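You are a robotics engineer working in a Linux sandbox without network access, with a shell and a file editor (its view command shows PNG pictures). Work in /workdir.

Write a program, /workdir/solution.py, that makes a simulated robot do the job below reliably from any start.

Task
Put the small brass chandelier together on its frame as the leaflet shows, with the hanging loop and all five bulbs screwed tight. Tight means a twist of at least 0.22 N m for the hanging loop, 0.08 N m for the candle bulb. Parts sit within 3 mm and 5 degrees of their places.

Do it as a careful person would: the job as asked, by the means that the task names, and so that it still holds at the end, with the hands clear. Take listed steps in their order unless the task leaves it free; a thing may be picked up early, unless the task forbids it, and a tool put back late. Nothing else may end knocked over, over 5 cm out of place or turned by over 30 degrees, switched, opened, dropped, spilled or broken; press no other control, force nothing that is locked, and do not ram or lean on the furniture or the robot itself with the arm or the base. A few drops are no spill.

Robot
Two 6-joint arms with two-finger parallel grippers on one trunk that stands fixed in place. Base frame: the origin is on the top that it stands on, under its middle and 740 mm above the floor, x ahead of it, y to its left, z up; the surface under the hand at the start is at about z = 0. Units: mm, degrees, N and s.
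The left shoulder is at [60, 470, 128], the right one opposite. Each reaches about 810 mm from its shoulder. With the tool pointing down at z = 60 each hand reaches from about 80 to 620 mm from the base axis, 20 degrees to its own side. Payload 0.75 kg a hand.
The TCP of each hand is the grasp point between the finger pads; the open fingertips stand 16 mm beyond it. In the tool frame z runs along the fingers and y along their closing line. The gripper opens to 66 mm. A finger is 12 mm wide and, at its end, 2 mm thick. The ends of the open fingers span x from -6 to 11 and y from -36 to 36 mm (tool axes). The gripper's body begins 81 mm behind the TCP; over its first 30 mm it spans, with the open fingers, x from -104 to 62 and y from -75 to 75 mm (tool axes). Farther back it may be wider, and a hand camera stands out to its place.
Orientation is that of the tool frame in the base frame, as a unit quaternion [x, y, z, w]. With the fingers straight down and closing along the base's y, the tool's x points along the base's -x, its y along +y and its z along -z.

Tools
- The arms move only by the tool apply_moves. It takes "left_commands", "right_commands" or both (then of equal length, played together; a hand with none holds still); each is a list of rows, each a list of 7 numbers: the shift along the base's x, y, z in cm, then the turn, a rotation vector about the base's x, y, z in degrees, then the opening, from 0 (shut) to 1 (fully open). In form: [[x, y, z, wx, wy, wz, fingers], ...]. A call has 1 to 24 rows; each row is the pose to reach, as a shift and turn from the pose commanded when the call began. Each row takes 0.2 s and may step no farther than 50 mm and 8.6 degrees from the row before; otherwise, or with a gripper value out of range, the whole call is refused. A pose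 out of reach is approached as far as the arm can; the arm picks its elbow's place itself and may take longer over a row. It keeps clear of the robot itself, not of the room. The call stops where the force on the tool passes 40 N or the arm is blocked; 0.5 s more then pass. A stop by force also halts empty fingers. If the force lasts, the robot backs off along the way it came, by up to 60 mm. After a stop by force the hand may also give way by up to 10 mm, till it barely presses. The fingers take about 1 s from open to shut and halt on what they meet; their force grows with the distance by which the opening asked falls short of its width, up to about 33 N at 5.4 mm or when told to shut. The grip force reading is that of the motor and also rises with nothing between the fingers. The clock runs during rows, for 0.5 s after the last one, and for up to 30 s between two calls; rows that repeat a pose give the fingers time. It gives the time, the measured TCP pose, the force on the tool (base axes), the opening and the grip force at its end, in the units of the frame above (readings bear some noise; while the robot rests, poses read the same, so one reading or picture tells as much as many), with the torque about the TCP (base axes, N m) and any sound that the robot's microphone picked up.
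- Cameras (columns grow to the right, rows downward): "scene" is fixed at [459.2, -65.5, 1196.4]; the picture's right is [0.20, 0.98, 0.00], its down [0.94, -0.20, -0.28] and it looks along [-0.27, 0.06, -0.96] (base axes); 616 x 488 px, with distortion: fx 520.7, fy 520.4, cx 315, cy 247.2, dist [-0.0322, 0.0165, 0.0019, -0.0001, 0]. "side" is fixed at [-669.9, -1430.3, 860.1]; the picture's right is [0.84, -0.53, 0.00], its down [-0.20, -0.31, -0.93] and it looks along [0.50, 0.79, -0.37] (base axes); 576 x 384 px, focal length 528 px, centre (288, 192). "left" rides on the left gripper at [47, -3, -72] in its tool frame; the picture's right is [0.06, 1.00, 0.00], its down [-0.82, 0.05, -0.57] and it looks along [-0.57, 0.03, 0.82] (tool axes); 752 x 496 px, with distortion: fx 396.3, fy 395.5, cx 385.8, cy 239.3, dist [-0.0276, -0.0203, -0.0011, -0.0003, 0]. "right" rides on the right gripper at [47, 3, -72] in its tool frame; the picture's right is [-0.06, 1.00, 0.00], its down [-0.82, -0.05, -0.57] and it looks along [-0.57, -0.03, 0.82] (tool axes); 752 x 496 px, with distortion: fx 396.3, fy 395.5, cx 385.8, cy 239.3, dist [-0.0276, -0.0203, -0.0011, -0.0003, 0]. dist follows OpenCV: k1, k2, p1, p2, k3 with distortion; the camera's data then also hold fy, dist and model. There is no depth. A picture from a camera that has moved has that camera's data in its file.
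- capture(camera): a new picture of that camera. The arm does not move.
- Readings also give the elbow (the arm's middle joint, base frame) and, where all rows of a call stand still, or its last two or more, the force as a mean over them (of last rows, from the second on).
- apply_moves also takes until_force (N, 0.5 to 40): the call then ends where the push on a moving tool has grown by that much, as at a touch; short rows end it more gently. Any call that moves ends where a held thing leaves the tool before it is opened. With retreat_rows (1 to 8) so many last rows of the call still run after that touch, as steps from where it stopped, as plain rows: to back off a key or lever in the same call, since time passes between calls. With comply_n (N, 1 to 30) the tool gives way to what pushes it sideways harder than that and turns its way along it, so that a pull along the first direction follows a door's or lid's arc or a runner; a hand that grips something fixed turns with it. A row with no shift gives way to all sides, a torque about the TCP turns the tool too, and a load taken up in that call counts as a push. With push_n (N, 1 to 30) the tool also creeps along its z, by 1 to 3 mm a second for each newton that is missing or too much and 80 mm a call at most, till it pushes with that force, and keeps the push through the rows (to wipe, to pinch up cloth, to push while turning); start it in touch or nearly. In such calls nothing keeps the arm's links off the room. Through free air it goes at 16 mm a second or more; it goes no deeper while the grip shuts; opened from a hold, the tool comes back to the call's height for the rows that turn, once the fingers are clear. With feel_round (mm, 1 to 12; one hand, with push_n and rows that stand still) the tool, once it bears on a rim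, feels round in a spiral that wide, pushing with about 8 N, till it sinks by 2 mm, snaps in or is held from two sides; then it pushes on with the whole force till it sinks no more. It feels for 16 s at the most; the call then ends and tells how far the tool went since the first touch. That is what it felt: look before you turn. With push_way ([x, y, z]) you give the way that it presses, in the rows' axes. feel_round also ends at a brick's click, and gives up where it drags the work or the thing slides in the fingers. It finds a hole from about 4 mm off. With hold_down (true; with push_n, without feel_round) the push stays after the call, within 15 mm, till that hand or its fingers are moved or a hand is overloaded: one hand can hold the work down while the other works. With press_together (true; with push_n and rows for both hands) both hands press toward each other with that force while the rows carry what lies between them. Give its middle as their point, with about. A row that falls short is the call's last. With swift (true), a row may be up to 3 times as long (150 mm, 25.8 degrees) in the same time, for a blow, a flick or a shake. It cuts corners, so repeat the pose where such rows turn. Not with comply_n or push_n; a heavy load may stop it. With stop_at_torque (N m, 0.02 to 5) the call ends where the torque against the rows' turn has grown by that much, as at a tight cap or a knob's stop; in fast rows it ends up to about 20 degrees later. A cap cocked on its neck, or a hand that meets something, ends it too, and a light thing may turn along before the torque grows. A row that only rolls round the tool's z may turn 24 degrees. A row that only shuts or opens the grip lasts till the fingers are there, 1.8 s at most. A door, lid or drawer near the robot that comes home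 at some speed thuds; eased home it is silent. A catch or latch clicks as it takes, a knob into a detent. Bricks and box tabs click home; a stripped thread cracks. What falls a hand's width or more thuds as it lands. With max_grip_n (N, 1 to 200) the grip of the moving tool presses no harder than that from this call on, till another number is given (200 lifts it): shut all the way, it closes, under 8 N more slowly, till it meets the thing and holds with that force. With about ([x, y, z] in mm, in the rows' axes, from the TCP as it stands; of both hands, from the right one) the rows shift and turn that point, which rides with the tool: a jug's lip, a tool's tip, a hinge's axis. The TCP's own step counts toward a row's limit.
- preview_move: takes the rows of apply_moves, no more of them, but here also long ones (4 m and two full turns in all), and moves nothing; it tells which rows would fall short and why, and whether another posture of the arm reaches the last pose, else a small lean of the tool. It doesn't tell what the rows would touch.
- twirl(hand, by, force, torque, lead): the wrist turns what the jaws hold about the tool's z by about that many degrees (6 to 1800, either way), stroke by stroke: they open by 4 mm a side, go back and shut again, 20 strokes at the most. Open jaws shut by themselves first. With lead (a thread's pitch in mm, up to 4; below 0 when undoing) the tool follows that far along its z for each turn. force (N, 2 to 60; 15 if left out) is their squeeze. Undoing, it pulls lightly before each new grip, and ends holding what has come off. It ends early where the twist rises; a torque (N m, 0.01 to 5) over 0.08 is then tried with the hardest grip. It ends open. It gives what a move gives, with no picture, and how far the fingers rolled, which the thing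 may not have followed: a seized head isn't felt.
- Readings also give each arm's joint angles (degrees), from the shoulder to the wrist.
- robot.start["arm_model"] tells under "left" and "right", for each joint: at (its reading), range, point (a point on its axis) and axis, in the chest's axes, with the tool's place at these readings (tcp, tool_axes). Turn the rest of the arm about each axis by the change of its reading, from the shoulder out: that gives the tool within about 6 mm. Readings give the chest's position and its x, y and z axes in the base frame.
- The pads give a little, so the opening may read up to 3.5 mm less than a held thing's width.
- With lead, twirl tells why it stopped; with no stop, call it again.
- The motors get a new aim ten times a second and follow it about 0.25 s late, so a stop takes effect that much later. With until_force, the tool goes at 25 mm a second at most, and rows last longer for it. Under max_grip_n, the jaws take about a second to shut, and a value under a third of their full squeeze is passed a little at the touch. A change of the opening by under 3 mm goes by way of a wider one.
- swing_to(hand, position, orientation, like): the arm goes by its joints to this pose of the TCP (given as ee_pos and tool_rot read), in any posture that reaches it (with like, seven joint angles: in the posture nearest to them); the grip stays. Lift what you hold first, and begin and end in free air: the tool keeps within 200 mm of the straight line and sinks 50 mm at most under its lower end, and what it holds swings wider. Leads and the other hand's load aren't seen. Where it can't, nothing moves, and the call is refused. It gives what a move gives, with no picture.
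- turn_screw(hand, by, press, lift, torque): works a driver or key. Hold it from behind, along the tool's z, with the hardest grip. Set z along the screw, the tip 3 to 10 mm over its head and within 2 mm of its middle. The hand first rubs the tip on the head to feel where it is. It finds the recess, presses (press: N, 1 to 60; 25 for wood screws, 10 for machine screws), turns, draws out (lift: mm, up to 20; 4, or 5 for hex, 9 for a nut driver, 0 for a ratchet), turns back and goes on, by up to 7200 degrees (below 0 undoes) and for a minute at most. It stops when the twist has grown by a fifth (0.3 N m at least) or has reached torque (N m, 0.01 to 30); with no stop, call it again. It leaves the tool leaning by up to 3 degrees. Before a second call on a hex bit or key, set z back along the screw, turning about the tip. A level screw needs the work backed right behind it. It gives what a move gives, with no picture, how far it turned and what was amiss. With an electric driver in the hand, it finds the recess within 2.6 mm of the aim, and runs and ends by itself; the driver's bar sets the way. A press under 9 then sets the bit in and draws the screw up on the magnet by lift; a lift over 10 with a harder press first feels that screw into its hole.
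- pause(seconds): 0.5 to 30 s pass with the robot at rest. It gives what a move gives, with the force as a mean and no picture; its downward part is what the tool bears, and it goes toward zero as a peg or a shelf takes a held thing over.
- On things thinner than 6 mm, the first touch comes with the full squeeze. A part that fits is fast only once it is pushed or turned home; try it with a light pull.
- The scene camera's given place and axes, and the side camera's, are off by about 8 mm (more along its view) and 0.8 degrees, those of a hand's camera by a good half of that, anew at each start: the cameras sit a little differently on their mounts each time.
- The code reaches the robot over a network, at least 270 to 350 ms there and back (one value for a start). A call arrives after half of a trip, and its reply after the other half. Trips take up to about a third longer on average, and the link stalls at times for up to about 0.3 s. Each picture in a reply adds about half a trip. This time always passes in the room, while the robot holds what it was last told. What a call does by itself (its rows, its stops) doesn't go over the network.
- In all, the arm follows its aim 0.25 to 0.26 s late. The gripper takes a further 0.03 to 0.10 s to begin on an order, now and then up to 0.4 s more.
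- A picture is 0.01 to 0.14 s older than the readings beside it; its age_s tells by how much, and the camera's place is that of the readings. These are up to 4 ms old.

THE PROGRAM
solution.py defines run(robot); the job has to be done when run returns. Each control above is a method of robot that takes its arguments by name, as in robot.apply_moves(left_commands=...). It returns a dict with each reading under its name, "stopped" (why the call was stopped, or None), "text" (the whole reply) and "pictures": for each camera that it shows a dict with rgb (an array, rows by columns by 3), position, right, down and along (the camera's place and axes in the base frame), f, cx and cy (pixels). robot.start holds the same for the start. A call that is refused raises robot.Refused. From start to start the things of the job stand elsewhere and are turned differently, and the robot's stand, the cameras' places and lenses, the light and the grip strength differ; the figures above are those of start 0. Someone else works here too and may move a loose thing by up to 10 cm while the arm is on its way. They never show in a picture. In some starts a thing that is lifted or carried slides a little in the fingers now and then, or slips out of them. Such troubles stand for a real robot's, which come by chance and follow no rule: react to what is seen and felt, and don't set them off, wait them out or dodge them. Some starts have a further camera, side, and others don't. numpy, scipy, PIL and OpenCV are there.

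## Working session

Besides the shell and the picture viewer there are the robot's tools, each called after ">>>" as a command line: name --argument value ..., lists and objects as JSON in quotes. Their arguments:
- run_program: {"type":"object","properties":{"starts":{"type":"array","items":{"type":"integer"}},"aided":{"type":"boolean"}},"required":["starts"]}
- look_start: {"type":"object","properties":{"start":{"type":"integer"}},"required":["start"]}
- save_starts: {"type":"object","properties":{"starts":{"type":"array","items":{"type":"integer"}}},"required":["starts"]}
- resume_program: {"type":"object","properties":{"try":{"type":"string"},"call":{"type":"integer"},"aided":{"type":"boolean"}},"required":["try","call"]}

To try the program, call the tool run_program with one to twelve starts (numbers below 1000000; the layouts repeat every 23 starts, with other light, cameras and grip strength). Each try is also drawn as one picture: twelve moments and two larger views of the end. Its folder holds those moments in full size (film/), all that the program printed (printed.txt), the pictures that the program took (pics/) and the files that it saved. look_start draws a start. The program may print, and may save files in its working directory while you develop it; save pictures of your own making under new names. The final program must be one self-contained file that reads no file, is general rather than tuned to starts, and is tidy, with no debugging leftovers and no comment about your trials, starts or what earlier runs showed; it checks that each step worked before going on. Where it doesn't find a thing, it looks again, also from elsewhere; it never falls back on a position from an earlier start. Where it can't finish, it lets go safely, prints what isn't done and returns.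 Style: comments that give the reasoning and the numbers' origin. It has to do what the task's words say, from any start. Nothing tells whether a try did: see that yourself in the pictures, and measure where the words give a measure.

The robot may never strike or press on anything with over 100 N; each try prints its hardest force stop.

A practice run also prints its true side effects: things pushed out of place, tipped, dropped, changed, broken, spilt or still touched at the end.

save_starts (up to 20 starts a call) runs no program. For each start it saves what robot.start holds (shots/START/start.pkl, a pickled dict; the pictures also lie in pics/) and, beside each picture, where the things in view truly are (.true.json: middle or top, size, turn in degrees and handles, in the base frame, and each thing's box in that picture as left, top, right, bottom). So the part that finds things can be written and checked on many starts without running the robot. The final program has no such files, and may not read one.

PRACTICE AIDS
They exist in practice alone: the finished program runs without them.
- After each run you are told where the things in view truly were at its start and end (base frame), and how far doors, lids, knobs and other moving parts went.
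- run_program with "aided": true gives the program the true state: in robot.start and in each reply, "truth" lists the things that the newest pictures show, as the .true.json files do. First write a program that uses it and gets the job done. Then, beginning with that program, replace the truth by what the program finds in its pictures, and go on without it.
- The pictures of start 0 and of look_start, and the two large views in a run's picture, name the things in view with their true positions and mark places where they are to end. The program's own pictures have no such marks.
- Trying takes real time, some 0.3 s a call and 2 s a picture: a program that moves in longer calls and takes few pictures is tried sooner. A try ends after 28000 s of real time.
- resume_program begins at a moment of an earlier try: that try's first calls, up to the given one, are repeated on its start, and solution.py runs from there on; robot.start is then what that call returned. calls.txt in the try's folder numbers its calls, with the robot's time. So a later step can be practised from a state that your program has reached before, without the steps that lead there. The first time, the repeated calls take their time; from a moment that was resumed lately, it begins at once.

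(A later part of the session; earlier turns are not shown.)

View /tmp/m.png

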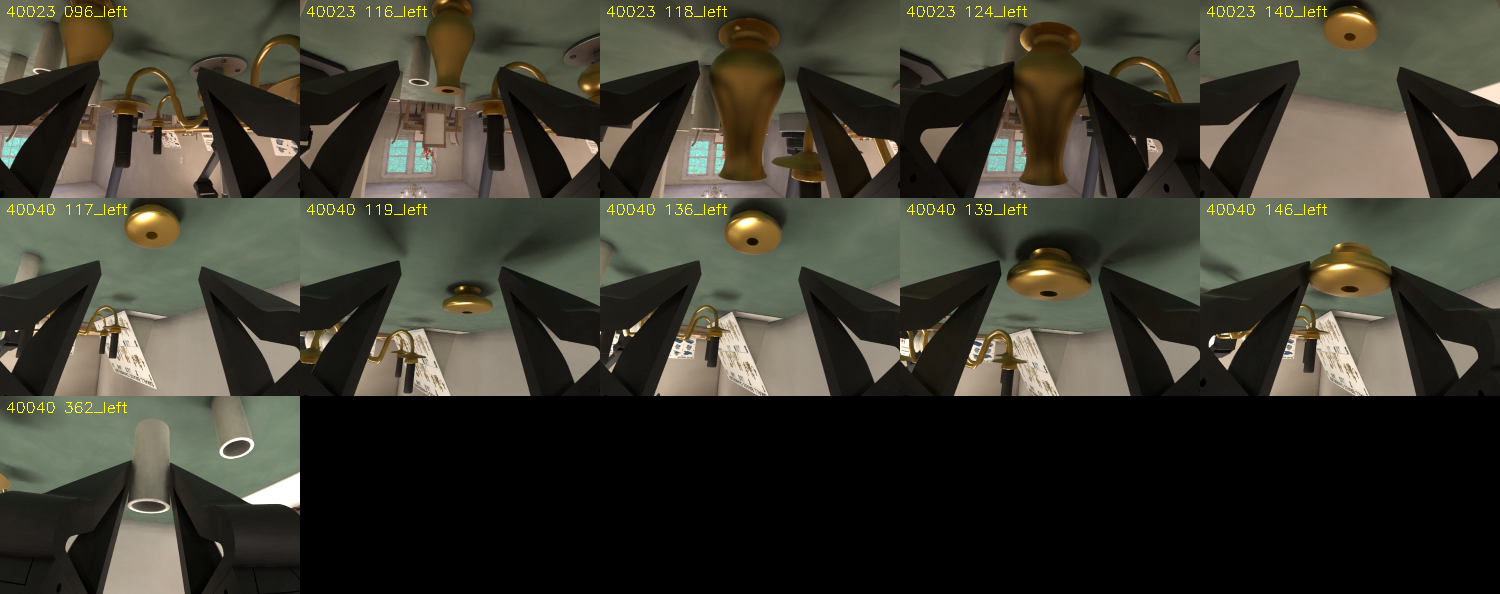

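```bash
cd /workdir; md5sum solution.py /tmp/final_B.py; wc -l solution.py; python3 -m py_compile solution.py && echo compiles; grep -nE "open\(|pickle|truth|imwrite|\.save\(|np\.load|start [0-9]|trial|debug" solution.py | head -20; ls -t | head -20
```

```text
e99911dedd52516cfd7507254a699e28  solution.py
e99911dedd52516cfd7507254a699e28  /tmp/final_B.py
2088 solution.py
compiles
__pycache__
runs
solution.py
shots
src
w
pics
start0
notes.txt
```

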